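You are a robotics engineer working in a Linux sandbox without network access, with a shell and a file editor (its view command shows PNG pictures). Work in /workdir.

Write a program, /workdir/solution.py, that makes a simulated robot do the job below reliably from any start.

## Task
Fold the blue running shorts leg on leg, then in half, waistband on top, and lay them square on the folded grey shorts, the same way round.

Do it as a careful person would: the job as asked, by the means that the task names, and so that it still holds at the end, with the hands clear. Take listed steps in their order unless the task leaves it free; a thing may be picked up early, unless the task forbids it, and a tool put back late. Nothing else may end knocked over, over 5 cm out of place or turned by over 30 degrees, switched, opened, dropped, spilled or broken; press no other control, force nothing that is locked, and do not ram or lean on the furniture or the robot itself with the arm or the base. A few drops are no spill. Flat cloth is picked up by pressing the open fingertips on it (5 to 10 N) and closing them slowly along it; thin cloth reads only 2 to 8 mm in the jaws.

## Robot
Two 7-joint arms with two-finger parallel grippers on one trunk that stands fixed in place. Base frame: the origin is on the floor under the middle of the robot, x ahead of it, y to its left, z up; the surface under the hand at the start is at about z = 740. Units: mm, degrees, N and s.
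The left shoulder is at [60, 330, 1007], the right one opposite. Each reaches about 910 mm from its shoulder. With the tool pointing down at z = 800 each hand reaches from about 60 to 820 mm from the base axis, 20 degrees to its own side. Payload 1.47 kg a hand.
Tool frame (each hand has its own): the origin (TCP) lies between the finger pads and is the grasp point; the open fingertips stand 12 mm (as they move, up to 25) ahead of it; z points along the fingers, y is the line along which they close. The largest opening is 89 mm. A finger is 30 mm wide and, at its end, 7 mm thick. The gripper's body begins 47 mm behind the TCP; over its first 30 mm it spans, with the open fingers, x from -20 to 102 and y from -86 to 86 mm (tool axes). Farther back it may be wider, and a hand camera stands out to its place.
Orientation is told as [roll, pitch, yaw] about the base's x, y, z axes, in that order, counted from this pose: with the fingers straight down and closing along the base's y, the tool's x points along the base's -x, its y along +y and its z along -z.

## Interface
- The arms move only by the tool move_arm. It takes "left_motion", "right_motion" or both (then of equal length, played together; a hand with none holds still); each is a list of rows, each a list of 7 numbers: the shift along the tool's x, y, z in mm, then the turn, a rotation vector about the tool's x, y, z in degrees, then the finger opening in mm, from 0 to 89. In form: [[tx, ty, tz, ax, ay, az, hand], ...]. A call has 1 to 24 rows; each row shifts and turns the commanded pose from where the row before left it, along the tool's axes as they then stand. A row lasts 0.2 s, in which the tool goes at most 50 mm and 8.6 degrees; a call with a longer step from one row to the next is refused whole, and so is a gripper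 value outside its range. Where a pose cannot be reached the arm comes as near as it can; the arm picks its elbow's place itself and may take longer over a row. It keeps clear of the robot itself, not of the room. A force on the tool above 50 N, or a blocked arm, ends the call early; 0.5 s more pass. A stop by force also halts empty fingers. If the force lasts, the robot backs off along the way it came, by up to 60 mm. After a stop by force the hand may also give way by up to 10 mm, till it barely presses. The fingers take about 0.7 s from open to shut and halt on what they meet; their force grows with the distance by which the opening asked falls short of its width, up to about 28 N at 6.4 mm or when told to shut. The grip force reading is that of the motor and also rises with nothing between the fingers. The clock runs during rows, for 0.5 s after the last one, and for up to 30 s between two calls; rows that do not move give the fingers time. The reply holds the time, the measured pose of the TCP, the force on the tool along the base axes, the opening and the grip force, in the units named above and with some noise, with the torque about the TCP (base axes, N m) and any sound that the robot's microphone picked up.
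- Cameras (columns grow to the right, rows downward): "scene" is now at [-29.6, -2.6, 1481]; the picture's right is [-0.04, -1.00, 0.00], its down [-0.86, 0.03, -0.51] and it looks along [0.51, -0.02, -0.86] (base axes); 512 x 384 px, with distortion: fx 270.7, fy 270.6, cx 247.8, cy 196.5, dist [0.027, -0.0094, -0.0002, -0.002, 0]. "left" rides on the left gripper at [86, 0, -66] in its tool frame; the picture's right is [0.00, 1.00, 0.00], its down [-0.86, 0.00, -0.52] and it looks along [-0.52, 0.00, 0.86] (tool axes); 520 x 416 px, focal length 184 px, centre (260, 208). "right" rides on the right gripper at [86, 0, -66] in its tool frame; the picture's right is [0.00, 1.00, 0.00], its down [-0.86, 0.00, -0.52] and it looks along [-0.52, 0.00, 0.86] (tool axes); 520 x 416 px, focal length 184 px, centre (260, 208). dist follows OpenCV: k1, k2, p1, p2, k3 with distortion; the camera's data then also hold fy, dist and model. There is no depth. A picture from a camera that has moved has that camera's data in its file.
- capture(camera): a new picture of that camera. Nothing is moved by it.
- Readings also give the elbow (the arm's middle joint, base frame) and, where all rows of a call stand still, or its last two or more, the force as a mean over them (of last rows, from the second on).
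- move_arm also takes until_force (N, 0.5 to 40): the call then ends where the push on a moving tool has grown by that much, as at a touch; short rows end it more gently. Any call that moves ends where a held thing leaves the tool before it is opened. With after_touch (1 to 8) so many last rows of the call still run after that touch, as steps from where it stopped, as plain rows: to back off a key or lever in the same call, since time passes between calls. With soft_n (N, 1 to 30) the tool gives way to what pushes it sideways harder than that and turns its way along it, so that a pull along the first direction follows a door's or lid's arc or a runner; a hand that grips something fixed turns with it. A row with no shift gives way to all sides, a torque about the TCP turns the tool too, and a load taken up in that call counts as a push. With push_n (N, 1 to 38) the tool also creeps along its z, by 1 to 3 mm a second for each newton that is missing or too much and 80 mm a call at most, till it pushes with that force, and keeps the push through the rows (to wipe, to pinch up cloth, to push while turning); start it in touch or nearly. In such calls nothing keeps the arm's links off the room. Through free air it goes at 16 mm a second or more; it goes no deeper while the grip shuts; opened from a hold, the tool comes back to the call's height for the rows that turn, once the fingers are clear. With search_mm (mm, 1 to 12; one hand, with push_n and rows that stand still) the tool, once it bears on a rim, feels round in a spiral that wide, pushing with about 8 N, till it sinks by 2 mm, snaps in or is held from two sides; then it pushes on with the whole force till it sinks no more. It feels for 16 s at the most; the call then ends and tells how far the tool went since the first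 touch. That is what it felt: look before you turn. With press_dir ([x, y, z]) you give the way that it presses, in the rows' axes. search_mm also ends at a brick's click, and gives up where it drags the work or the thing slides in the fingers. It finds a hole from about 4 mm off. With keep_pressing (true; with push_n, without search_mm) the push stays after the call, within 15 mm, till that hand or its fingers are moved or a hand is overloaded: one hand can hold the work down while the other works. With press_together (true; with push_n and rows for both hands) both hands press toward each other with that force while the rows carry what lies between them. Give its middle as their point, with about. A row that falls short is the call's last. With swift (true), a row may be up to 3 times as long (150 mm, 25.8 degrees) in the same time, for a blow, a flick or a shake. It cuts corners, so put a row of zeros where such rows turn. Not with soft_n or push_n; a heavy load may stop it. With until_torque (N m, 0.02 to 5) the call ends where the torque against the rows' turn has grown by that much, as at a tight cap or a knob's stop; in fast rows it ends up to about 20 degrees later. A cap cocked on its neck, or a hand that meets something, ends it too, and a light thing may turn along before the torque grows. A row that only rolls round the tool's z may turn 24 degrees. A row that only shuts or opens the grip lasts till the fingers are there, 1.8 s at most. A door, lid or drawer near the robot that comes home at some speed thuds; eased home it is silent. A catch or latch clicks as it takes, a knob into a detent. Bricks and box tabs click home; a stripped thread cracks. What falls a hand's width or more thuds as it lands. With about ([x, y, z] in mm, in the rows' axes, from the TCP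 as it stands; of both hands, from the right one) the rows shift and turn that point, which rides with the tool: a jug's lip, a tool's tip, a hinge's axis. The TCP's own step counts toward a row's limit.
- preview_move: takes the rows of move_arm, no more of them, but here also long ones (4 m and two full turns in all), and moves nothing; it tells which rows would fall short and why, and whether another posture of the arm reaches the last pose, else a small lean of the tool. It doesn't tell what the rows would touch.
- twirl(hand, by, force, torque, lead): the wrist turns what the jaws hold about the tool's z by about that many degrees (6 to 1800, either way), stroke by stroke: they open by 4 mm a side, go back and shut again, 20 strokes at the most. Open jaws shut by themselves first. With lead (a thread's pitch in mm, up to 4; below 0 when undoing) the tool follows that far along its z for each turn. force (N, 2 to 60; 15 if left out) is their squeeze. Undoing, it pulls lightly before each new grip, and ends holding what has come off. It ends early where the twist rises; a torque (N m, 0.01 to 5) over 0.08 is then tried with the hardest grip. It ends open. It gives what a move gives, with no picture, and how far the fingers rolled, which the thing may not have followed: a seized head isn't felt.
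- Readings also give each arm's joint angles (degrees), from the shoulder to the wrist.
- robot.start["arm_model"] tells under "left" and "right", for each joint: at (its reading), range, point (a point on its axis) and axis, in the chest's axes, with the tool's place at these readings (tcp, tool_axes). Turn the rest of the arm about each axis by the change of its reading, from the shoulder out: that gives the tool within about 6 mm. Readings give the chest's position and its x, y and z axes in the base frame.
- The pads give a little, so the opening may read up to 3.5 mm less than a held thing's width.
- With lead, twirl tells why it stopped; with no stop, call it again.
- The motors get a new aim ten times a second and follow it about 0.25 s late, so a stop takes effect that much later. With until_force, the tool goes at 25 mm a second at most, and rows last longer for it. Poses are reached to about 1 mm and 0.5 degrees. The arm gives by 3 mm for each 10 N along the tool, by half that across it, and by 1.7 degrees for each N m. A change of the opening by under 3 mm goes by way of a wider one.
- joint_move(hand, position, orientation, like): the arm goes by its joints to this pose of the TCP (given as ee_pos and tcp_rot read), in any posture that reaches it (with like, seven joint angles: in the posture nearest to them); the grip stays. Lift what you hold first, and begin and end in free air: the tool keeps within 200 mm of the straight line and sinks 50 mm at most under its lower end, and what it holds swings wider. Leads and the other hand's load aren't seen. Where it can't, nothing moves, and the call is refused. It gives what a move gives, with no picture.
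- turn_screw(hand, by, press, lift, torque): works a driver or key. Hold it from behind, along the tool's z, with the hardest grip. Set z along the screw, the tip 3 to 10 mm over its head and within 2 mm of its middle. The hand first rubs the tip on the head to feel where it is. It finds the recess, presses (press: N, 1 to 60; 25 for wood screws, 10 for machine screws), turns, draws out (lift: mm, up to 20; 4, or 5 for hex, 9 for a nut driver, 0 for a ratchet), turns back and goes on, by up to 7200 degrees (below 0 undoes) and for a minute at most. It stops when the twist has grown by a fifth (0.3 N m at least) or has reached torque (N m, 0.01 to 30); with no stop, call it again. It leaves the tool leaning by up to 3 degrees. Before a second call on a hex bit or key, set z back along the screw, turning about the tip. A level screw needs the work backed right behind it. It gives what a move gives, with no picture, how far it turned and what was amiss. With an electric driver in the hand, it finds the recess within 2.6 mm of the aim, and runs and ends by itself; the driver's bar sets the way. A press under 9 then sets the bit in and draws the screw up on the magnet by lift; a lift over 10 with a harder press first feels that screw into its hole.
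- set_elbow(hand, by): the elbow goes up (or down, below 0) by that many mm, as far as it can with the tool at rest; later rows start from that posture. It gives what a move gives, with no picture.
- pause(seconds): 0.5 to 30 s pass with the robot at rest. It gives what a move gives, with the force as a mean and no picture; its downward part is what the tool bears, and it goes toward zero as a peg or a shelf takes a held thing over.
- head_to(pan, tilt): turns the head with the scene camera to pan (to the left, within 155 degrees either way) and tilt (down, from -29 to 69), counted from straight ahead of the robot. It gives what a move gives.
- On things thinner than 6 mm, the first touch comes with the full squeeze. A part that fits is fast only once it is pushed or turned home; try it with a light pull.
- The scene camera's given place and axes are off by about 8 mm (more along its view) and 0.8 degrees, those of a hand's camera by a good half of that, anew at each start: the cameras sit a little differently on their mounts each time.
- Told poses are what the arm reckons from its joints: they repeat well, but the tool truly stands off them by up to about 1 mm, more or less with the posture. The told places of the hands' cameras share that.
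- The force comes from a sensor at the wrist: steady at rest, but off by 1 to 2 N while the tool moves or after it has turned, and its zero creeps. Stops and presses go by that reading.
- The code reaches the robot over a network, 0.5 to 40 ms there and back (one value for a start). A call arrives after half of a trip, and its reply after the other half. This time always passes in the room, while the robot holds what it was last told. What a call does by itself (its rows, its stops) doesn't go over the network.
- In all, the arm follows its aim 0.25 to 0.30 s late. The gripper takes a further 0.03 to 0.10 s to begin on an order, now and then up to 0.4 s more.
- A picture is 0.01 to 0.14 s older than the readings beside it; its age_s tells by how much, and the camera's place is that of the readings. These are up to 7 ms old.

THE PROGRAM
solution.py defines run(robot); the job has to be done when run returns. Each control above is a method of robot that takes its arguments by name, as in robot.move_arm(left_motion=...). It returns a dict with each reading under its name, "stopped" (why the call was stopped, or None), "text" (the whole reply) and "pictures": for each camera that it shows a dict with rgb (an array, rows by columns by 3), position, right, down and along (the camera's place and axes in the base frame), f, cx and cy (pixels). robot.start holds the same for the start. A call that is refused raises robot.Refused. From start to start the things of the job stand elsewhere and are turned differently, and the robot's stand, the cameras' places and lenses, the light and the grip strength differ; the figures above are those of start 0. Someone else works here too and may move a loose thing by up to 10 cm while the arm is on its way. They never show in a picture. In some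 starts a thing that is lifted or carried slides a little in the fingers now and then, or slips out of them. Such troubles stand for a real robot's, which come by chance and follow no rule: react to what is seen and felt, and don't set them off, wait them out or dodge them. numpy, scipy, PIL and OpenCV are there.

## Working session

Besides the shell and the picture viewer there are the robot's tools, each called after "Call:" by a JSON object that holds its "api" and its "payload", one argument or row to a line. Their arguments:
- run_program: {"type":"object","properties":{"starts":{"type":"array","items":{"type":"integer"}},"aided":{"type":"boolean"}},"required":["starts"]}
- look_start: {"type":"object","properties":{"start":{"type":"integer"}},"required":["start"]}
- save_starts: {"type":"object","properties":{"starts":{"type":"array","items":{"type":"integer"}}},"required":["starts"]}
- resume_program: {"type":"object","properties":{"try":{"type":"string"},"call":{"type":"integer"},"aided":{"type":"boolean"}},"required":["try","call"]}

Start 0 reads:
time_s: 0.0
left_ee_pos: [420.8, 193.3, 1083.4]
left_tcp_rot: [0.0, -0.1, 0.0]
left_ft_force: [0.0, 0.0, 0.0]
left_torque: [0.0, 0.0, 0.0]
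left_opening: 88.9
left_grasp_force: 0.0
left_joint angles: [63.7, -22.8, -34.5, 115.8, -12.9, 83.4, -147.2]
left_elbow: [54.0, 409.0, 1294.2]
right_ee_pos: [430.3, -170.4, 1004.9]
right_tcp_rot: [0.0, -0.1, 0.0]
right_ft_force: [0.0, 0.0, 0.0]
right_torque: [0.0, 0.0, 0.0]
right_opening: 88.9
right_grasp_force: 0.0
right_joint angles: [82.6, -24.1, -51.3, 124.6, -19.6, 72.0, -139.8]
right_elbow: [88.9, -424.0, 1288.0]
chest position: [0.1, -0.2, 1007.1]
chest axes: [[1.0, -0.0004, 0.0], [0.0004, 1.0, 0.0], [0.0, 0.0, 1.0]]
head pan, tilt: [-2.1, 59.6]
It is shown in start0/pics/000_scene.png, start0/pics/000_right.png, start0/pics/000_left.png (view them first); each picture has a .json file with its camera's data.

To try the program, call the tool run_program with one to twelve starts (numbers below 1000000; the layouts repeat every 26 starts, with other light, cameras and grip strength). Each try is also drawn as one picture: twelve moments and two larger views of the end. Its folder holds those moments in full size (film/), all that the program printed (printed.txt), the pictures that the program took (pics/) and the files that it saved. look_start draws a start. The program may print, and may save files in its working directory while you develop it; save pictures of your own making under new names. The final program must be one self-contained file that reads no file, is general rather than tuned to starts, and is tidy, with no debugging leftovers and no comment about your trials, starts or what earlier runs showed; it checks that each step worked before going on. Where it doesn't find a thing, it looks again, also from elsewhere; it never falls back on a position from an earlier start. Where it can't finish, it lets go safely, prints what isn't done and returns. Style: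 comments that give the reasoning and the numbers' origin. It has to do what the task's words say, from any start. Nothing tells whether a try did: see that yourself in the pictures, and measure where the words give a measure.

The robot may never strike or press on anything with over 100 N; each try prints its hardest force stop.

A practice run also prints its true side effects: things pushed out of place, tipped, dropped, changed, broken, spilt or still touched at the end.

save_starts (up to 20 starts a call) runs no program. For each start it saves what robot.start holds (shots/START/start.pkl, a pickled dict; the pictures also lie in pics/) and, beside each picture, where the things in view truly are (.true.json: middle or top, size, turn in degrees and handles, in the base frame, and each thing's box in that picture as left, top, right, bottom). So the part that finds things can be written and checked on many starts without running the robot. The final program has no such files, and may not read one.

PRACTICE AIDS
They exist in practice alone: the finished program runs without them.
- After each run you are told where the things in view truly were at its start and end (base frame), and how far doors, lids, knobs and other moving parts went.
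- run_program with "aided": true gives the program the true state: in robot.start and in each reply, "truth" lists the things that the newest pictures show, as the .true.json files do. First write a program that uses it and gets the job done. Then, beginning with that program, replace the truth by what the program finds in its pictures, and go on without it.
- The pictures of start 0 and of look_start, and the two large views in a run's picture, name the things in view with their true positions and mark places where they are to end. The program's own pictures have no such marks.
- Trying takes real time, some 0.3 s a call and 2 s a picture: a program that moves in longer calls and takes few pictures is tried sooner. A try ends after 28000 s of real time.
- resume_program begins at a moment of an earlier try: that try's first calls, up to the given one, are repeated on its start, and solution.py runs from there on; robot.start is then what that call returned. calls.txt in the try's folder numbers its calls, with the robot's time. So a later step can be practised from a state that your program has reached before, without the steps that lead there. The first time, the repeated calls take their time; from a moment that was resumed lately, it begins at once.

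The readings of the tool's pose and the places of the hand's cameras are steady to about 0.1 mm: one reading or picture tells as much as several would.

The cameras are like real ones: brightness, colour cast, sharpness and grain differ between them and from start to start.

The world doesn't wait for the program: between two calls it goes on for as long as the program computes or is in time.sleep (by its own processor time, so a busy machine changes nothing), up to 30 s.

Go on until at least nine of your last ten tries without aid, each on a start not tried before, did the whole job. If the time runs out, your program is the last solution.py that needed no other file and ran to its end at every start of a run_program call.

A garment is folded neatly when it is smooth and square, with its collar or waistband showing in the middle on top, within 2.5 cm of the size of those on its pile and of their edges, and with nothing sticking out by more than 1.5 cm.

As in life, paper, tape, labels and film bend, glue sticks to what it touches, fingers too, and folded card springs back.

```bash
cd /workdir; ls -laR . | head -50; cat start0/pics/*.json; nproc; free -g; python3 -c "import sys, cv2, scipy, numpy; print(sys.version, cv2.__version__, scipy.__version__, numpy.__version__)"
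```

```text
.:
total 16
drwxr-xr-x  4 agent agent 4096 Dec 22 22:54 .
drwxr-xr-x 22 root  root  4096 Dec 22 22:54 ..
drwxr-xr-x  2 agent agent 4096 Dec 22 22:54 pics
drwxr-xr-x  3 agent agent 4096 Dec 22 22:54 start0

./pics:
total 8
drwxr-xr-x 2 agent agent 4096 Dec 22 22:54 .
drwxr-xr-x 4 agent agent 4096 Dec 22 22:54 ..

./start0:
total 12
drwxr-xr-x 3 agent agent 4096 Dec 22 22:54 .
drwxr-xr-x 4 agent agent 4096 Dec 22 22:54 ..
drwxr-xr-x 2 agent agent 4096 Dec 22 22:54 pics

./start0/pics:
total 824
drwxr-xr-x 2 agent agent   4096 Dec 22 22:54 .
drwxr-xr-x 3 agent agent   4096 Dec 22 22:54 ..
-rw-r--r-- 1 agent agent    190 Jan  1  1970 000_left.json
-rw-r--r-- 1 agent agent 284394 Jan  1  1970 000_left.png
-rw-r--r-- 1 agent agent    196 Jan  1  1970 000_right.json
-rw-r--r-- 1 agent agent 265539 Jan  1  1970 000_right.png
-rw-r--r-- 1 agent agent    273 Jan  1  1970 000_scene.json
-rw-r--r-- 1 agent agent 268461 Jan  1  1970 000_scene.png
{"position": [334.5, 193.6, 1148.8], "right": [0.0019, 1.0, -0.0], "down": [0.855, -0.0016, 0.5187], "along": [0.5187, -0.0011, -0.855], "f": 184.2, "cx": 260.0, "cy": 208.0, "age_s": 0.048}{"position": [344.6, -170.8, 1070.9], "right": [0.0021, 1.0, -0.0008], "down": [0.8555, -0.0013, 0.5178], "along": [0.5178, -0.0018, -0.8555], "f": 184.2, "cx": 260.0, "cy": 208.0, "age_s": 0.046}{"position": [-29.6, -2.6, 1481.0], "right": [-0.0377, -0.9993, 0.0], "down": [-0.8619, 0.0325, -0.506], "along": [0.5056, -0.0191, -0.8625], "f": 270.7, "cx": 247.8, "cy": 196.5, "fy": 270.6, "dist": [0.027, -0.0094, -0.0002, -0.002, 0], "model": "radial", "age_s": 0.032}2
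               total        used        free      shared  buff/cache   available
Mem:               3           0           3           0           0           3
Swap:              0           0           0
3.13.15 (main, Aug  5 2026, 12:25:43) [GCC 15.3.0] 4.12.0 1.16.1 2.3.5
```

View /workdir/start0/pics/000_scene.png

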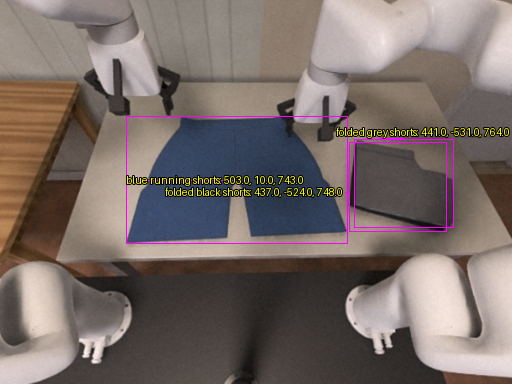

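View /workdir/start0/pics/000_right.png

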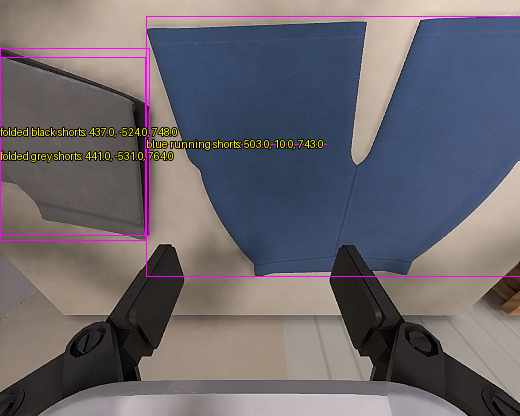

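View /workdir/start0/pics/000_left.png

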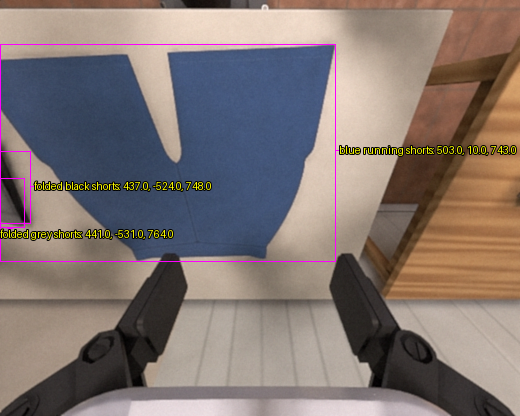

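Call:
{"api": "save_starts", "payload": {
  "starts": [0,1,2,3,4,5,6,7,8,9,10,11,12]
}}

```text
shots/0: start.pkl, pics/000_scene.true.json, pics/000_right.true.json, pics/000_left.true.json
shots/1: start.pkl, pics/000_scene.true.json, pics/000_right.true.json, pics/000_left.true.json
shots/2: start.pkl, pics/000_scene.true.json, pics/000_right.true.json, pics/000_left.true.json
shots/3: start.pkl, pics/000_scene.true.json, pics/000_right.true.json, pics/000_left.true.json
shots/4: start.pkl, pics/000_scene.true.json, pics/000_right.true.json, pics/000_left.true.json
shots/5: start.pkl, pics/000_scene.true.json, pics/000_right.true.json, pics/000_left.true.json
shots/6: start.pkl, pics/000_scene.true.json, pics/000_right.true.json, pics/000_left.true.json
shots/7: start.pkl, pics/000_scene.true.json, pics/000_right.true.json, pics/000_left.true.json
shots/8: start.pkl, pics/000_scene.true.json, pics/000_right.true.json, pics/000_left.true.json
shots/9: start.pkl, pics/000_scene.true.json, pics/000_right.true.json, pics/000_left.true.json
shots/10: start.pkl, pics/000_scene.true.json, pics/000_right.true.json, pics/000_left.true.json
shots/11: start.pkl, pics/000_scene.true.json, pics/000_right.true.json, pics/000_left.true.json
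shots/12: start.pkl, pics/000_scene.true.json, pics/000_right.true.json, pics/000_left.true.json
```

Call:
{"api": "look_start", "payload": {
  "start": 1
}}

```text
time_s: 0.0
left_ee_pos: [371.3, 127.0, 1076.8]
left_tcp_rot: [0.0, 0.0, 0.0]
left_ft_force: [0.0, 0.0, 0.0]
left_torque: [0.0, 0.0, 0.0]
left_opening: 88.9
left_grasp_force: 0.1
left_joint angles: [61.0, -22.9, -22.4, 119.5, -8.6, 81.8, -138.6]
left_elbow: [43.9, 400.0, 1295.9]
right_ee_pos: [431.0, -170.2, 1051.2]
right_tcp_rot: [0.0, -0.1, -0.1]
right_ft_force: [0.0, 0.0, 0.0]
right_torque: [0.0, 0.0, 0.0]
right_opening: 88.9
right_grasp_force: 0.0
right_joint angles: [84.5, -25.4, -50.2, 117.6, -19.6, 79.8, -139.1]
right_elbow: [91.0, -429.0, 1286.0]
chest position: [0.2, 0.1, 1007.0]
chest axes: [[1.0, -0.0004, 0.0], [0.0004, 1.0, 0.0], [0.0, 0.0, 1.0]]
head pan, tilt: [3.6, 60.2]
pictures: runs/002_start1/pics/000_scene.png, runs/002_start1/pics/000_right.png, runs/002_start1/pics/000_left.png
```

```bash
cd /workdir; cat shots/0/pics/000_scene.true.json; echo; python3 -c "
import pickle,pprint
d=pickle.load(open('shots/0/start.pkl','rb'))
for k,v in d.items():
    if k=='pictures':
        for c,p in v.items(): print(c,{kk:(vv.shape if kk=='rgb' else vv) for kk,vv in p.items()})
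    else: print(k); pprint.pprint(v,width=200)
"
python3 -c "
import cv2,numpy as np
ims=[cv2.imread(f'shots/{i}/pics/000_scene.png') for i in range(12)]
for i,im in enumerate(ims): cv2.putText(im,str(i),(5,25),0,0.9,(0,255,255),2)
cv2.imwrite('pics/m.png',np.vstack([np.hstack(ims[r*3:r*3+3]) for r in range(4)]))
"
for i in $(seq 0 12); do echo $i; python3 -c "
import json
d=json.load(open('shots/$i/pics/000_scene.true.json'))
print(d)"; done
```

```text
{"time_s": 0.0, "things": [{"name": "blue running shorts", "centre": [503.0, 10.0, 743.0], "corners": [[276.0, -315.0, 746.0], [751.0, -180.0, 747.0], [737.0, 212.0, 751.0], [254.0, 319.0, 746.0]], "top_z": 758.0, "own_corners": [[254.0, 319.0, 746.0], [276.0, -315.0, 746.0], [751.0, -180.0, 747.0], [737.0, 212.0, 751.0]], "lies_open": 1.0, "neck": [745.0, 18.0, 742.0], "box": [126, 116, 347, 243]}, {"name": "folded grey shorts", "centre": [441.0, -531.0, 764.0], "size": [317.0, 278.0, 16.0], "yaw": -106.0, "tilt": 0, "foot_top_z": [756.0, 772.0], "box": [354, 139, 453, 227]}, {"name": "folded black shorts", "centre": [437.0, -524.0, 748.0], "size": [317.0, 278.0, 16.0], "yaw": -108.0, "tilt": 0, "foot_top_z": [740.0, 756.0], "box": [349, 142, 446, 231]}]}
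stopped
None
text
('time_s: 0.0\n'
 'left_ee_pos: [420.8, 193.3, 1083.4]\n'
 'left_tcp_rot: [0.0, -0.1, 0.0]\n'
 'left_ft_force: [0.0, 0.0, 0.0]\n'
 'left_torque: [0.0, 0.0, 0.0]\n'
 'left_opening: 88.9\n'
 'left_grasp_force: 0.0\n'
 'left_joint angles: [63.7, -22.8, -34.5, 115.8, -12.9, 83.4, -147.2]\n'
 'left_elbow: [54.0, 409.0, 1294.2]\n'
 'right_ee_pos: [430.3, -170.4, 1004.9]\n'
 'right_tcp_rot: [0.0, -0.1, 0.0]\n'
 'right_ft_force: [0.0, 0.0, 0.0]\n'
 'right_torque: [0.0, 0.0, 0.0]\n'
 'right_opening: 88.9\n'
 'right_grasp_force: 0.0\n'
 'right_joint angles: [82.6, -24.1, -51.3, 124.6, -19.6, 72.0, -139.8]\n'
 'right_elbow: [88.9, -424.0, 1288.0]\n'
 'chest position: [0.1, -0.2, 1007.1]\n'
 'chest axes: [[1.0, -0.0004, 0.0], [0.0004, 1.0, 0.0], [0.0, 0.0, 1.0]]\n'
 'head pan, tilt: [-2.1, 59.6]')
time_s
0.0
left_ee_pos
[420.8, 193.3, 1083.4]
left_tcp_rot
[0.0, -0.1, 0.0]
left_ft_force
[0.0, 0.0, 0.0]
left_torque
[0.0, 0.0, 0.0]
left_opening
88.9
left_grasp_force
0.0
left_joint angles
[63.7, -22.8, -34.5, 115.8, -12.9, 83.4, -147.2]
left_elbow
[54.0, 409.0, 1294.2]
right_ee_pos
[430.3, -170.4, 1004.9]
right_tcp_rot
[0.0, -0.1, 0.0]
right_ft_force
[0.0, 0.0, 0.0]
right_torque
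[0.0, 0.0, 0.0]
right_opening
88.9
right_grasp_force
0.0
right_joint angles
[82.6, -24.1, -51.3, 124.6, -19.6, 72.0, -139.8]
right_elbow
[88.9, -424.0, 1288.0]
chest position
[0.1, -0.2, 1007.1]
chest axes
[[1.0, -0.0004, 0.0], [0.0004, 1.0, 0.0], [0.0, 0.0, 1.0]]
head pan, tilt
[-2.1, 59.6]
scene {'position': array([ -29.6,   -2.6, 1481. ]), 'right': array([-0.0377, -0.9993,  0.    ]), 'down': array([-0.8619,  0.0325, -0.506 ]), 'along': array([ 0.5056, -0.0191, -0.8625]), 'f': 270.7, 'cx': 247.8, 'cy': 196.5, 'fy': 270.6, 'dist': array([ 0.027 , -0.0094, -0.0002, -0.002 ,  0.    ]), 'model': 'radial', 'age_s': 0.032, 'rgb': (384, 512, 3)}
right {'position': array([ 344.6, -170.8, 1070.9]), 'right': array([ 2.1e-03,  1.0e+00, -8.0e-04]), 'down': array([ 0.8555, -0.0013,  0.5178]), 'along': array([ 0.5178, -0.0018, -0.8555]), 'f': 184.2, 'cx': 260.0, 'cy': 208.0, 'age_s': 0.046, 'rgb': (416, 520, 3)}
left {'position': array([ 334.5,  193.6, 1148.8]), 'right': array([ 0.0019,  1.    , -0.    ]), 'down': array([ 0.855 , -0.0016,  0.5187]), 'along': array([ 0.5187, -0.0011, -0.855 ]), 'f': 184.2, 'cx': 260.0, 'cy': 208.0, 'age_s': 0.048, 'rgb': (416, 520, 3)}
arm_model
{'left': {'at': [63.69, -22.82, -34.47, 115.81, -12.85, 83.41, -147.16],
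          'axis': [[0.0, 0.0, -1.0], [0.8964, 0.4432, 0.0], [0.1719, -0.3476, -0.9217], [0.5079, 0.833, -0.2195], [-0.8347, 0.5388, 0.1136], [0.5425, 0.8401, 0.0015], [-0.0018, -0.0007, 1.0]],
          'point': [[60.0, 330.0, 0.0], [60.0, 330.0, 0.0], [9.6, 431.9, 270.1], [54.0, 409.3, 286.9], [356.4, 234.4, 323.1], [356.4, 234.4, 323.1], [420.4, 193.3, 226.1]],
          'range': [[-175.0, 175.0], [-116.0, 118.0], [-175.0, 175.0], [-3.0, 181.0], [-175.0, 175.0], [-95.0, 178.0], [-175.0, 175.0]],
          'slides': [False, False, False, False, False, False, False],
          'tcp': [420.6, 193.4, 76.3],
          'tool_axes': [[-1.0, 0.0002, -0.0018], [0.0002, 1.0, 0.0007], [0.0018, 0.0007, -1.0]]},
 'right': {'at': [82.59, -24.06, -51.25, 124.6, -19.58, 72.0, -139.83],
           'axis': [[0.0, 0.0, 1.0], [-0.9916, 0.129, 0.0], [-0.0526, -0.4043, 0.9131], [-0.5287, 0.787, 0.318], [0.7272, 0.6132, -0.3085], [-0.6449, 0.7643, -0.0009], [0.001, -0.0003, -1.0]],
           'point': [[60.0, -330.0, 0.0], [60.0, -330.0, 0.0], [44.6, -448.5, 267.5], [89.1, -424.0, 280.9], [372.1, -219.2, 244.8], [372.1, -219.2, 244.8], [430.2, -170.3, 147.8]],
           'range': [[-175.0, 175.0], [-116.0, 118.0], [-175.0, 175.0], [-3.0, 181.0], [-175.0, 175.0], [-95.0, 178.0], [-175.0, 175.0]],
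           'slides': [False, False, False, False, False, False, False],
           'tcp': [430.4, -170.3, -2.0],
           'tool_axes': [[-1.0, 0.0002, -0.001], [0.0002, 1.0, -0.0003], [0.001, -0.0003, -1.0]]}}
0
{'time_s': 0.0, 'things': [{'name': 'blue running shorts', 'centre': [503.0, 10.0, 743.0], 'corners': [[276.0, -315.0, 746.0], [751.0, -180.0, 747.0], [737.0, 212.0, 751.0], [254.0, 319.0, 746.0]], 'top_z': 758.0, 'own_corners': [[254.0, 319.0, 746.0], [276.0, -315.0, 746.0], [751.0, -180.0, 747.0], [737.0, 212.0, 751.0]], 'lies_open': 1.0, 'neck': [745.0, 18.0, 742.0], 'box': [126, 116, 347, 243]}, {'name': 'folded grey shorts', 'centre': [441.0, -531.0, 764.0], 'size': [317.0, 278.0, 16.0], 'yaw': -106.0, 'tilt': 0, 'foot_top_z': [756.0, 772.0], 'box': [354, 139, 453, 227]}, {'name': 'folded black shorts', 'centre': [437.0, -524.0, 748.0], 'size': [317.0, 278.0, 16.0], 'yaw': -108.0, 'tilt': 0, 'foot_top_z': [740.0, 756.0], 'box': [349, 142, 446, 231]}]}
1
{'time_s': 0.0, 'things': [{'name': 'blue running shorts', 'centre': [503.0, 10.0, 743.0], 'corners': [[276.0, -315.0, 746.0], [751.0, -180.0, 747.0], [737.0, 212.0, 751.0], [254.0, 319.0, 746.0]], 'top_z': 758.0, 'own_corners': [[254.0, 319.0, 746.0], [276.0, -315.0, 746.0], [751.0, -180.0, 747.0], [737.0, 212.0, 751.0]], 'lies_open': 1.0, 'neck': [745.0, 18.0, 742.0], 'box': [162, 125, 351, 235]}, {'name': 'folded grey shorts', 'centre': [497.0, -518.0, 764.0], 'size': [317.0, 278.0, 16.0], 'yaw': -86.0, 'tilt': 0, 'foot_top_z': [756.0, 772.0], 'box': [349, 151, 449, 214]}]}
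2
{'time_s': 0.0, 'things': [{'name': 'blue running shorts', 'centre': [503.0, 10.0, 743.0], 'corners': [[276.0, -315.0, 746.0], [751.0, -180.0, 747.0], [737.0, 212.0, 751.0], [254.0, 319.0, 746.0]], 'top_z': 758.0, 'own_corners': [[254.0, 319.0, 746.0], [276.0, -315.0, 746.0], [751.0, -180.0, 747.0], [737.0, 212.0, 751.0]], 'lies_open': 1.0, 'neck': [745.0, 18.0, 742.0], 'box': [138, 119, 321, 236]}]}
3
{'time_s': 0.0, 'things': [{'name': 'blue running shorts', 'centre': [503.0, 10.0, 743.0], 'corners': [[276.0, -315.0, 746.0], [751.0, -180.0, 747.0], [737.0, 212.0, 751.0], [254.0, 319.0, 746.0]], 'top_z': 758.0, 'own_corners': [[254.0, 319.0, 746.0], [276.0, -315.0, 746.0], [751.0, -180.0, 747.0], [737.0, 212.0, 751.0]], 'lies_open': 1.0, 'neck': [745.0, 18.0, 742.0], 'box': [153, 124, 349, 236]}, {'name': 'folded grey shorts', 'centre': [484.0, -513.0, 764.0], 'size': [317.0, 278.0, 16.0], 'yaw': -77.0, 'tilt': 0, 'foot_top_z': [756.0, 772.0], 'box': [342, 152, 449, 222]}, {'name': 'folded black shorts', 'centre': [477.0, -509.0, 748.0], 'size': [317.0, 278.0, 16.0], 'yaw': -80.0, 'tilt': 0, 'foot_top_z': [740.0, 756.0], 'box': [340, 160, 425, 224]}]}
4
{'time_s': 0.0, 'things': [{'name': 'blue running shorts', 'centre': [503.0, 10.0, 743.0], 'corners': [[276.0, -315.0, 746.0], [751.0, -180.0, 747.0], [737.0, 212.0, 751.0], [254.0, 319.0, 746.0]], 'top_z': 758.0, 'own_corners': [[254.0, 319.0, 746.0], [276.0, -315.0, 746.0], [751.0, -180.0, 747.0], [737.0, 212.0, 751.0]], 'lies_open': 1.0, 'neck': [745.0, 18.0, 742.0], 'box': [140, 148, 370, 275]}, {'name': 'folded grey shorts', 'centre': [442.0, -521.0, 764.0], 'size': [317.0, 278.0, 16.0], 'yaw': -75.0, 'tilt': 0, 'foot_top_z': [756.0, 772.0], 'box': [359, 186, 498, 273]}, {'name': 'folded black shorts', 'centre': [435.0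, -517.0, 748.0], 'size': [317.0, 278.0, 16.0], 'yaw': -78.0, 'tilt': 0, 'foot_top_z': [740.0, 756.0], 'box': [359, 197, 494, 276]}]}
5
{'time_s': 0.0, 'things': [{'name': 'blue running shorts', 'centre': [503.0, -40.0, 743.0], 'corners': [[276.0, -365.0, 746.0], [751.0, -230.0, 747.0], [737.0, 162.0, 751.0], [254.0, 269.0, 746.0]], 'top_z': 758.0, 'own_corners': [[254.0, 269.0, 746.0], [276.0, -365.0, 746.0], [751.0, -230.0, 747.0], [737.0, 162.0, 751.0]], 'lies_open': 1.0, 'neck': [745.0, -32.0, 742.0], 'box': [145, 139, 364, 270]}, {'name': 'folded grey shorts', 'centre': [425.0, -569.0, 764.0], 'size': [317.0, 278.0, 16.0], 'yaw': -75.0, 'tilt': 0, 'foot_top_z': [756.0, 772.0], 'box': [348, 168, 460, 243]}, {'name': 'folded black shorts', 'centre': [418.0, -565.0, 748.0], 'size': [317.0, 278.0, 16.0], 'yaw': -77.0, 'tilt': 0, 'foot_top_z': [740.0, 756.0], 'box': [346, 183, 394, 247]}]}
6
{'time_s': 0.0, 'things': [{'name': 'blue running shorts', 'centre': [503.0, 10.0, 743.0], 'corners': [[276.0, -315.0, 746.0], [751.0, -180.0, 747.0], [737.0, 212.0, 751.0], [254.0, 319.0, 746.0]], 'top_z': 758.0, 'own_corners': [[254.0, 319.0, 746.0], [276.0, -315.0, 746.0], [751.0, -180.0, 747.0], [737.0, 212.0, 751.0]], 'lies_open': 1.0, 'neck': [745.0, 18.0, 742.0], 'box': [155, 115, 360, 238]}, {'name': 'folded grey shorts', 'centre': [523.0, -526.0, 764.0], 'size': [317.0, 278.0, 16.0], 'yaw': -91.0, 'tilt': 0, 'foot_top_z': [756.0, 772.0], 'box': [366, 140, 466, 213]}, {'name': 'folded black shorts', 'centre': [517.0, -520.0, 748.0], 'size': [317.0, 278.0, 16.0], 'yaw': -94.0, 'tilt': 0, 'foot_top_z': [740.0, 756.0], 'box': [364, 151, 459, 218]}]}
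7
{'time_s': 0.0, 'things': [{'name': 'blue running shorts', 'centre': [503.0, 10.0, 743.0], 'corners': [[276.0, -315.0, 746.0], [751.0, -180.0, 747.0], [737.0, 212.0, 751.0], [254.0, 319.0, 746.0]], 'top_z': 758.0, 'own_corners': [[254.0, 319.0, 746.0], [276.0, -315.0, 746.0], [751.0, -180.0, 747.0], [737.0, 212.0, 751.0]], 'lies_open': 1.0, 'neck': [745.0, 18.0, 742.0], 'box': [152, 116, 358, 232]}, {'name': 'folded grey shorts', 'centre': [459.0, -537.0, 764.0], 'size': [317.0, 278.0, 16.0], 'yaw': -106.0, 'tilt': 0, 'foot_top_z': [756.0, 772.0], 'box': [366, 136, 465, 223]}, {'name': 'folded black shorts', 'centre': [455.0, -530.0, 748.0], 'size': [317.0, 278.0, 16.0], 'yaw': -109.0, 'tilt': 0, 'foot_top_z': [740.0, 756.0], 'box': [360, 139, 456, 227]}]}
8
{'time_s': 0.0, 'things': [{'name': 'blue running shorts', 'centre': [503.0, 110.0, 743.0], 'corners': [[276.0, -215.0, 746.0], [751.0, -80.0, 747.0], [737.0, 312.0, 751.0], [254.0, 419.0, 746.0]], 'top_z': 758.0, 'own_corners': [[254.0, 419.0, 746.0], [276.0, -215.0, 746.0], [751.0, -80.0, 747.0], [737.0, 312.0, 751.0]], 'lies_open': 1.0, 'neck': [745.0, 118.0, 742.0], 'box': [133, 120, 340, 251]}, {'name': 'folded grey shorts', 'centre': [408.0, -393.0, 764.0], 'size': [317.0, 278.0, 16.0], 'yaw': -90.0, 'tilt': 0, 'foot_top_z': [756.0, 772.0], 'box': [345, 176, 453, 267]}, {'name': 'folded black shorts', 'centre': [402.0, -387.0, 748.0], 'size': [317.0, 278.0, 16.0], 'yaw': -93.0, 'tilt': 0, 'foot_top_z': [740.0, 756.0], 'box': [344, 178, 445, 272]}]}
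9
{'time_s': 0.0, 'things': [{'name': 'blue running shorts', 'centre': [503.0, 10.0, 743.0], 'corners': [[276.0, -315.0, 746.0], [751.0, -180.0, 747.0], [737.0, 212.0, 751.0], [254.0, 319.0, 746.0]], 'top_z': 758.0, 'own_corners': [[254.0, 319.0, 746.0], [276.0, -315.0, 746.0], [751.0, -180.0, 747.0], [737.0, 212.0, 751.0]], 'lies_open': 1.0, 'neck': [745.0, 18.0, 742.0], 'box': [159, 138, 323, 234]}, {'name': 'folded grey shorts', 'centre': [533.0, -504.0, 764.0], 'size': [317.0, 278.0, 16.0], 'yaw': -78.0, 'tilt': 0, 'foot_top_z': [756.0, 772.0], 'box': [310, 147, 396, 201]}, {'name': 'folded black shorts', 'centre': [526.0, -500.0, 748.0], 'size': [317.0, 278.0, 16.0], 'yaw': -81.0, 'tilt': 0, 'foot_top_z': [740.0, 756.0], 'box': [309, 155, 392, 202]}]}
10
{'time_s': 0.0, 'things': [{'name': 'blue running shorts', 'centre': [503.0, 10.0, 743.0], 'corners': [[276.0, -315.0, 746.0], [751.0, -180.0, 747.0], [737.0, 213.0, 751.0], [254.0, 319.0, 746.0]], 'top_z': 758.0, 'own_corners': [[254.0, 319.0, 746.0], [276.0, -315.0, 746.0], [751.0, -180.0, 747.0], [737.0, 213.0, 751.0]], 'lies_open': 1.0, 'neck': [745.0, 18.0, 742.0], 'box': [178, 128, 350, 233]}, {'name': 'folded grey shorts', 'centre': [399.0, -505.0, 764.0], 'size': [317.0, 278.0, 16.0], 'yaw': -94.0, 'tilt': 0, 'foot_top_z': [756.0, 772.0], 'box': [355, 170, 446, 248]}, {'name': 'folded black shorts', 'centre': [393.0, -499.0, 748.0], 'size': [317.0, 278.0, 16.0], 'yaw': -96.0, 'tilt': 0, 'foot_top_z': [740.0, 756.0], 'box': [353, 173, 439, 251]}]}
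11
{'time_s': 0.0, 'things': [{'name': 'blue running shorts', 'centre': [503.0, 110.0, 743.0], 'corners': [[276.0, -215.0, 746.0], [751.0, -80.0, 747.0], [737.0, 313.0, 751.0], [254.0, 419.0, 746.0]], 'top_z': 758.0, 'own_corners': [[254.0, 419.0, 746.0], [276.0, -215.0, 746.0], [751.0, -80.0, 747.0], [737.0, 313.0, 751.0]], 'lies_open': 1.0, 'neck': [745.0, 118.0, 742.0], 'box': [176, 116, 332, 231]}, {'name': 'folded grey shorts', 'centre': [494.0, -437.0, 764.0], 'size': [317.0, 278.0, 16.0], 'yaw': -73.0, 'tilt': 0, 'foot_top_z': [756.0, 772.0], 'box': [348, 167, 440, 230]}, {'name': 'folded black shorts', 'centre': [487.0, -433.0, 748.0], 'size': [317.0, 278.0, 16.0], 'yaw': -76.0, 'tilt': 0, 'foot_top_z': [740.0, 756.0], 'box': [347, 169, 434, 234]}]}
12
{'time_s': 0.0, 'things': [{'name': 'blue running shorts', 'centre': [503.0, 10.0, 743.0], 'corners': [[276.0, -315.0, 746.0], [751.0, -180.0, 747.0], [737.0, 212.0, 751.0], [254.0, 319.0, 746.0]], 'top_z': 758.0, 'own_corners': [[254.0, 319.0, 746.0], [276.0, -315.0, 746.0], [751.0, -180.0, 747.0], [737.0, 212.0, 751.0]], 'lies_open': 1.0, 'neck': [745.0, 18.0, 742.0], 'box': [145, 123, 346, 239]}, {'name': 'folded grey shorts', 'centre': [554.0, -519.0, 764.0], 'size': [317.0, 278.0, 16.0], 'yaw': -93.0, 'tilt': 0, 'foot_top_z': [756.0, 772.0], 'box': [339, 130, 434, 192]}, {'name': 'folded black shorts', 'centre': [548.0, -513.0, 748.0], 'size': [317.0, 278.0, 16.0], 'yaw': -95.0, 'tilt': 0, 'foot_top_z': [740.0, 756.0], 'box': [338, 133, 429, 196]}]}
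```

View /workdir/pics/m.png

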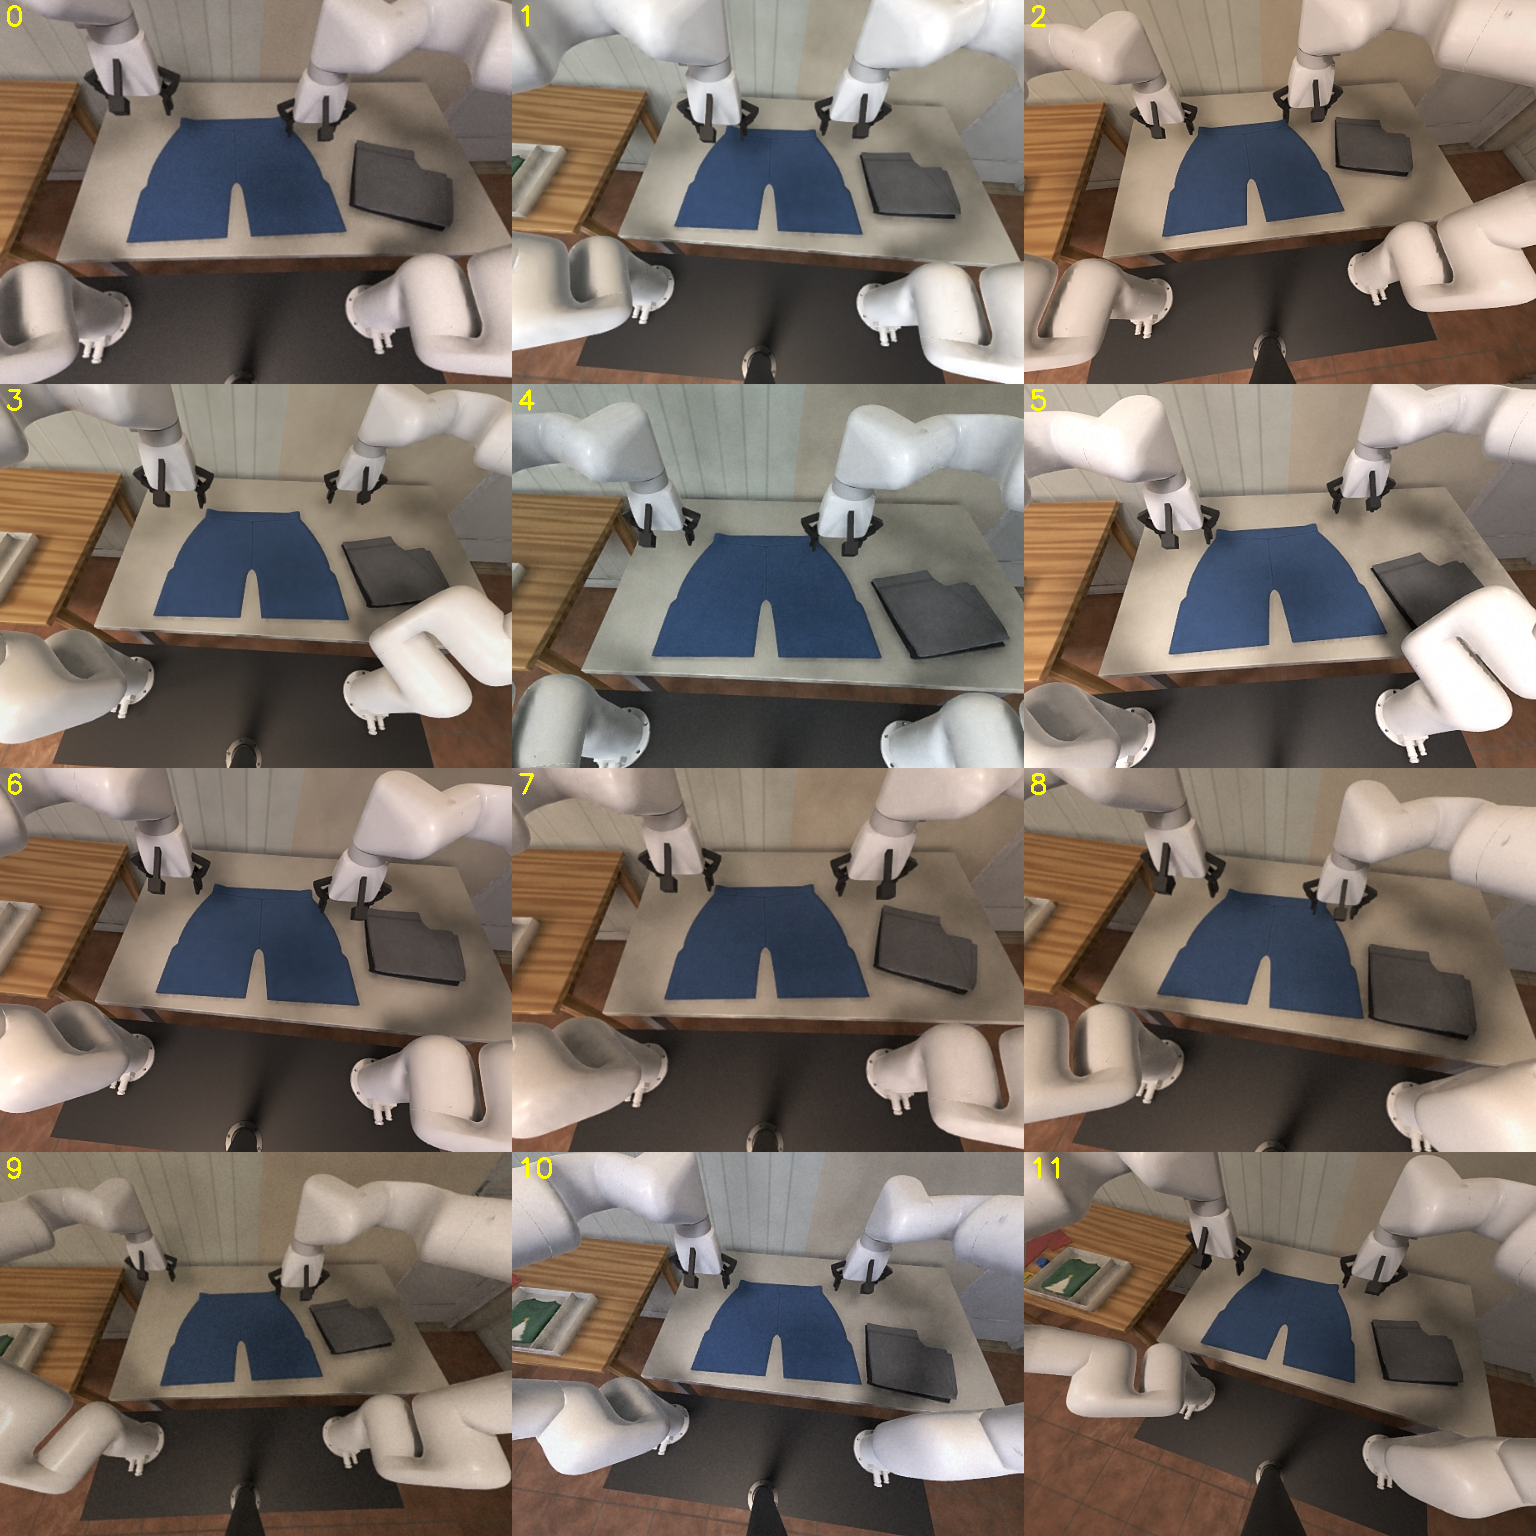

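Call:
{"api": "save_starts", "payload": {
  "starts": [13,14,15,16,17,18,19,20,21,22,23,24,25]
}}

```text
shots/13: start.pkl, pics/000_scene.true.json, pics/000_right.true.json, pics/000_left.true.json
shots/14: start.pkl, pics/000_scene.true.json, pics/000_right.true.json, pics/000_left.true.json
shots/15: start.pkl, pics/000_scene.true.json, pics/000_right.true.json, pics/000_left.true.json
shots/16: start.pkl, pics/000_scene.true.json, pics/000_right.true.json, pics/000_left.true.json
shots/17: start.pkl, pics/000_scene.true.json, pics/000_right.true.json, pics/000_left.true.json
shots/18: start.pkl, pics/000_scene.true.json, pics/000_right.true.json, pics/000_left.true.json
shots/19: start.pkl, pics/000_scene.true.json, pics/000_right.true.json, pics/000_left.true.json
shots/20: start.pkl, pics/000_scene.true.json, pics/000_right.true.json, pics/000_left.true.json
shots/21: start.pkl, pics/000_scene.true.json, pics/000_right.true.json, pics/000_left.true.json
shots/22: start.pkl, pics/000_scene.true.json, pics/000_right.true.json, pics/000_left.true.json
shots/23: start.pkl, pics/000_scene.true.json, pics/000_right.true.json, pics/000_left.true.json
shots/24: start.pkl, pics/000_scene.true.json, pics/000_right.true.json, pics/000_left.true.json
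shots/25: start.pkl, pics/000_scene.true.json, pics/000_right.true.json, pics/000_left.true.json
```

```bash
cd /workdir; python3 -c "
import cv2,numpy as np,json
ims=[cv2.imread(f'shots/{i}/pics/000_scene.png') for i in range(12,26)]
ims.append(ims[0]*0)
for i,im in enumerate(ims): cv2.putText(im,str(i+12),(5,25),0,0.9,(0,255,255),2)
cv2.imwrite('pics/m.png',np.vstack([np.hstack(ims[r*3:r*3+3]) for r in range(5)]))
for i in range(26):
    o={}
    for c in ['scene','left','right']:
        for t in json.load(open(f'shots/{i}/pics/000_{c}.true.json'))['things']: o[t['name']]=t
    print(i,[(k[:14],t['centre'],t.get('yaw'),t.get('size')) for k,t in o.items()], o['blue running shorts']['own_corners'][0])
"

```

```text
0 [('blue running s', [503.0, 10.0, 743.0], None, None), ('folded grey sh', [441.0, -531.0, 764.0], -106.0, [317.0, 278.0, 16.0]), ('folded black s', [437.0, -524.0, 748.0], -108.0, [317.0, 278.0, 16.0])] [254.0, 319.0, 746.0]
1 [('blue running s', [503.0, 10.0, 743.0], None, None), ('folded grey sh', [497.0, -518.0, 764.0], -86.0, [317.0, 278.0, 16.0])] [254.0, 319.0, 746.0]
2 [('blue running s', [503.0, 10.0, 743.0], None, None)] [254.0, 319.0, 746.0]
3 [('blue running s', [503.0, 10.0, 743.0], None, None), ('folded grey sh', [484.0, -513.0, 764.0], -77.0, [317.0, 278.0, 16.0]), ('folded black s', [477.0, -509.0, 748.0], -80.0, [317.0, 278.0, 16.0])] [254.0, 319.0, 746.0]
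4 [('blue running s', [503.0, 10.0, 743.0], None, None), ('folded grey sh', [442.0, -521.0, 764.0], -75.0, [317.0, 278.0, 16.0]), ('folded black s', [435.0, -517.0, 748.0], -78.0, [317.0, 278.0, 16.0])] [254.0, 319.0, 746.0]
5 [('blue running s', [503.0, -40.0, 743.0], None, None), ('folded grey sh', [425.0, -569.0, 764.0], -75.0, [317.0, 278.0, 16.0]), ('folded black s', [418.0, -565.0, 748.0], -77.0, [317.0, 278.0, 16.0])] [254.0, 269.0, 746.0]
6 [('blue running s', [503.0, 10.0, 743.0], None, None), ('folded grey sh', [523.0, -526.0, 764.0], -91.0, [317.0, 278.0, 16.0]), ('folded black s', [517.0, -520.0, 748.0], -94.0, [317.0, 278.0, 16.0])] [254.0, 319.0, 746.0]
7 [('blue running s', [503.0, 10.0, 743.0], None, None), ('folded grey sh', [459.0, -537.0, 764.0], -106.0, [317.0, 278.0, 16.0]), ('folded black s', [455.0, -530.0, 748.0], -109.0, [317.0, 278.0, 16.0])] [254.0, 319.0, 746.0]
8 [('blue running s', [503.0, 110.0, 743.0], None, None), ('folded grey sh', [408.0, -393.0, 764.0], -90.0, [317.0, 278.0, 16.0]), ('folded black s', [402.0, -387.0, 748.0], -93.0, [317.0, 278.0, 16.0])] [254.0, 419.0, 746.0]
9 [('blue running s', [503.0, 10.0, 743.0], None, None), ('folded grey sh', [533.0, -504.0, 764.0], -78.0, [317.0, 278.0, 16.0]), ('folded black s', [526.0, -500.0, 748.0], -81.0, [317.0, 278.0, 16.0])] [254.0, 319.0, 746.0]
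10 [('blue running s', [503.0, 10.0, 743.0], None, None), ('folded grey sh', [399.0, -505.0, 764.0], -94.0, [317.0, 278.0, 16.0]), ('folded black s', [393.0, -499.0, 748.0], -96.0, [317.0, 278.0, 16.0])] [254.0, 319.0, 746.0]
11 [('blue running s', [503.0, 110.0, 743.0], None, None), ('folded grey sh', [494.0, -437.0, 764.0], -73.0, [317.0, 278.0, 16.0]), ('folded black s', [487.0, -433.0, 748.0], -76.0, [317.0, 278.0, 16.0])] [254.0, 419.0, 746.0]
12 [('blue running s', [503.0, 10.0, 743.0], None, None), ('folded grey sh', [554.0, -519.0, 764.0], -93.0, [317.0, 278.0, 16.0]), ('folded black s', [548.0, -513.0, 748.0], -95.0, [317.0, 278.0, 16.0])] [254.0, 319.0, 746.0]
13 [('blue running s', [503.0, 10.0, 743.0], None, None), ('folded grey sh', [434.0, -533.0, 764.0], -92.0, [317.0, 278.0, 16.0]), ('folded black s', [428.0, -527.0, 748.0], -95.0, [317.0, 278.0, 16.0])] [254.0, 319.0, 746.0]
14 [('blue running s', [503.0, 60.0, 743.0], None, None), ('folded grey sh', [495.0, -484.0, 764.0], -85.0, [317.0, 278.0, 16.0]), ('folded black s', [488.0, -479.0, 748.0], -87.0, [317.0, 278.0, 16.0])] [254.0, 369.0, 746.0]
15 [('blue running s', [503.0, -40.0, 743.0], None, None)] [254.0, 269.0, 746.0]
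16 [('blue running s', [503.0, 10.0, 743.0], None, None)] [254.0, 319.0, 746.0]
17 [('blue running s', [503.0, 10.0, 743.0], None, None)] [254.0, 319.0, 746.0]
18 [('blue running s', [503.0, 10.0, 743.0], None, None), ('folded grey sh', [472.0, -523.0, 764.0], -71.0, [317.0, 278.0, 16.0])] [254.0, 319.0, 746.0]
19 [('blue running s', [503.0, -90.0, 743.0], None, None), ('folded grey sh', [518.0, -612.0, 764.0], -84.0, [317.0, 278.0, 16.0]), ('folded black s', [511.0, -607.0, 748.0], -86.0, [317.0, 278.0, 16.0])] [254.0, 219.0, 746.0]
20 [('blue running s', [503.0, 10.0, 743.0], None, None), ('folded grey sh', [470.0, -526.0, 764.0], -83.0, [317.0, 278.0, 16.0])] [254.0, 319.0, 746.0]
21 [('blue running s', [503.0, 110.0, 743.0], None, None), ('folded grey sh', [409.0, -404.0, 764.0], -90.0, [317.0, 278.0, 16.0]), ('folded black s', [403.0, -398.0, 748.0], -93.0, [317.0, 278.0, 16.0])] [254.0, 419.0, 746.0]
22 [('blue running s', [503.0, 10.0, 743.0], None, None), ('folded grey sh', [501.0, -519.0, 764.0], -76.0, [317.0, 278.0, 16.0])] [254.0, 319.0, 746.0]
23 [('blue running s', [503.0, 10.0, 743.0], None, None)] [254.0, 319.0, 746.0]
24 [('blue running s', [503.0, -40.0, 743.0], None, None), ('folded grey sh', [483.0, -581.0, 764.0], -94.0, [317.0, 278.0, 16.0]), ('folded black s', [478.0, -575.0, 748.0], -96.0, [317.0, 278.0, 16.0])] [254.0, 269.0, 746.0]
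25 [('blue running s', [503.0, 10.0, 743.0], None, None), ('folded grey sh', [449.0, -485.0, 764.0], -89.0, [317.0, 278.0, 16.0]), ('folded black s', [443.0, -480.0, 748.0], -91.0, [317.0, 278.0, 16.0])] [254.0, 319.0, 746.0]
```

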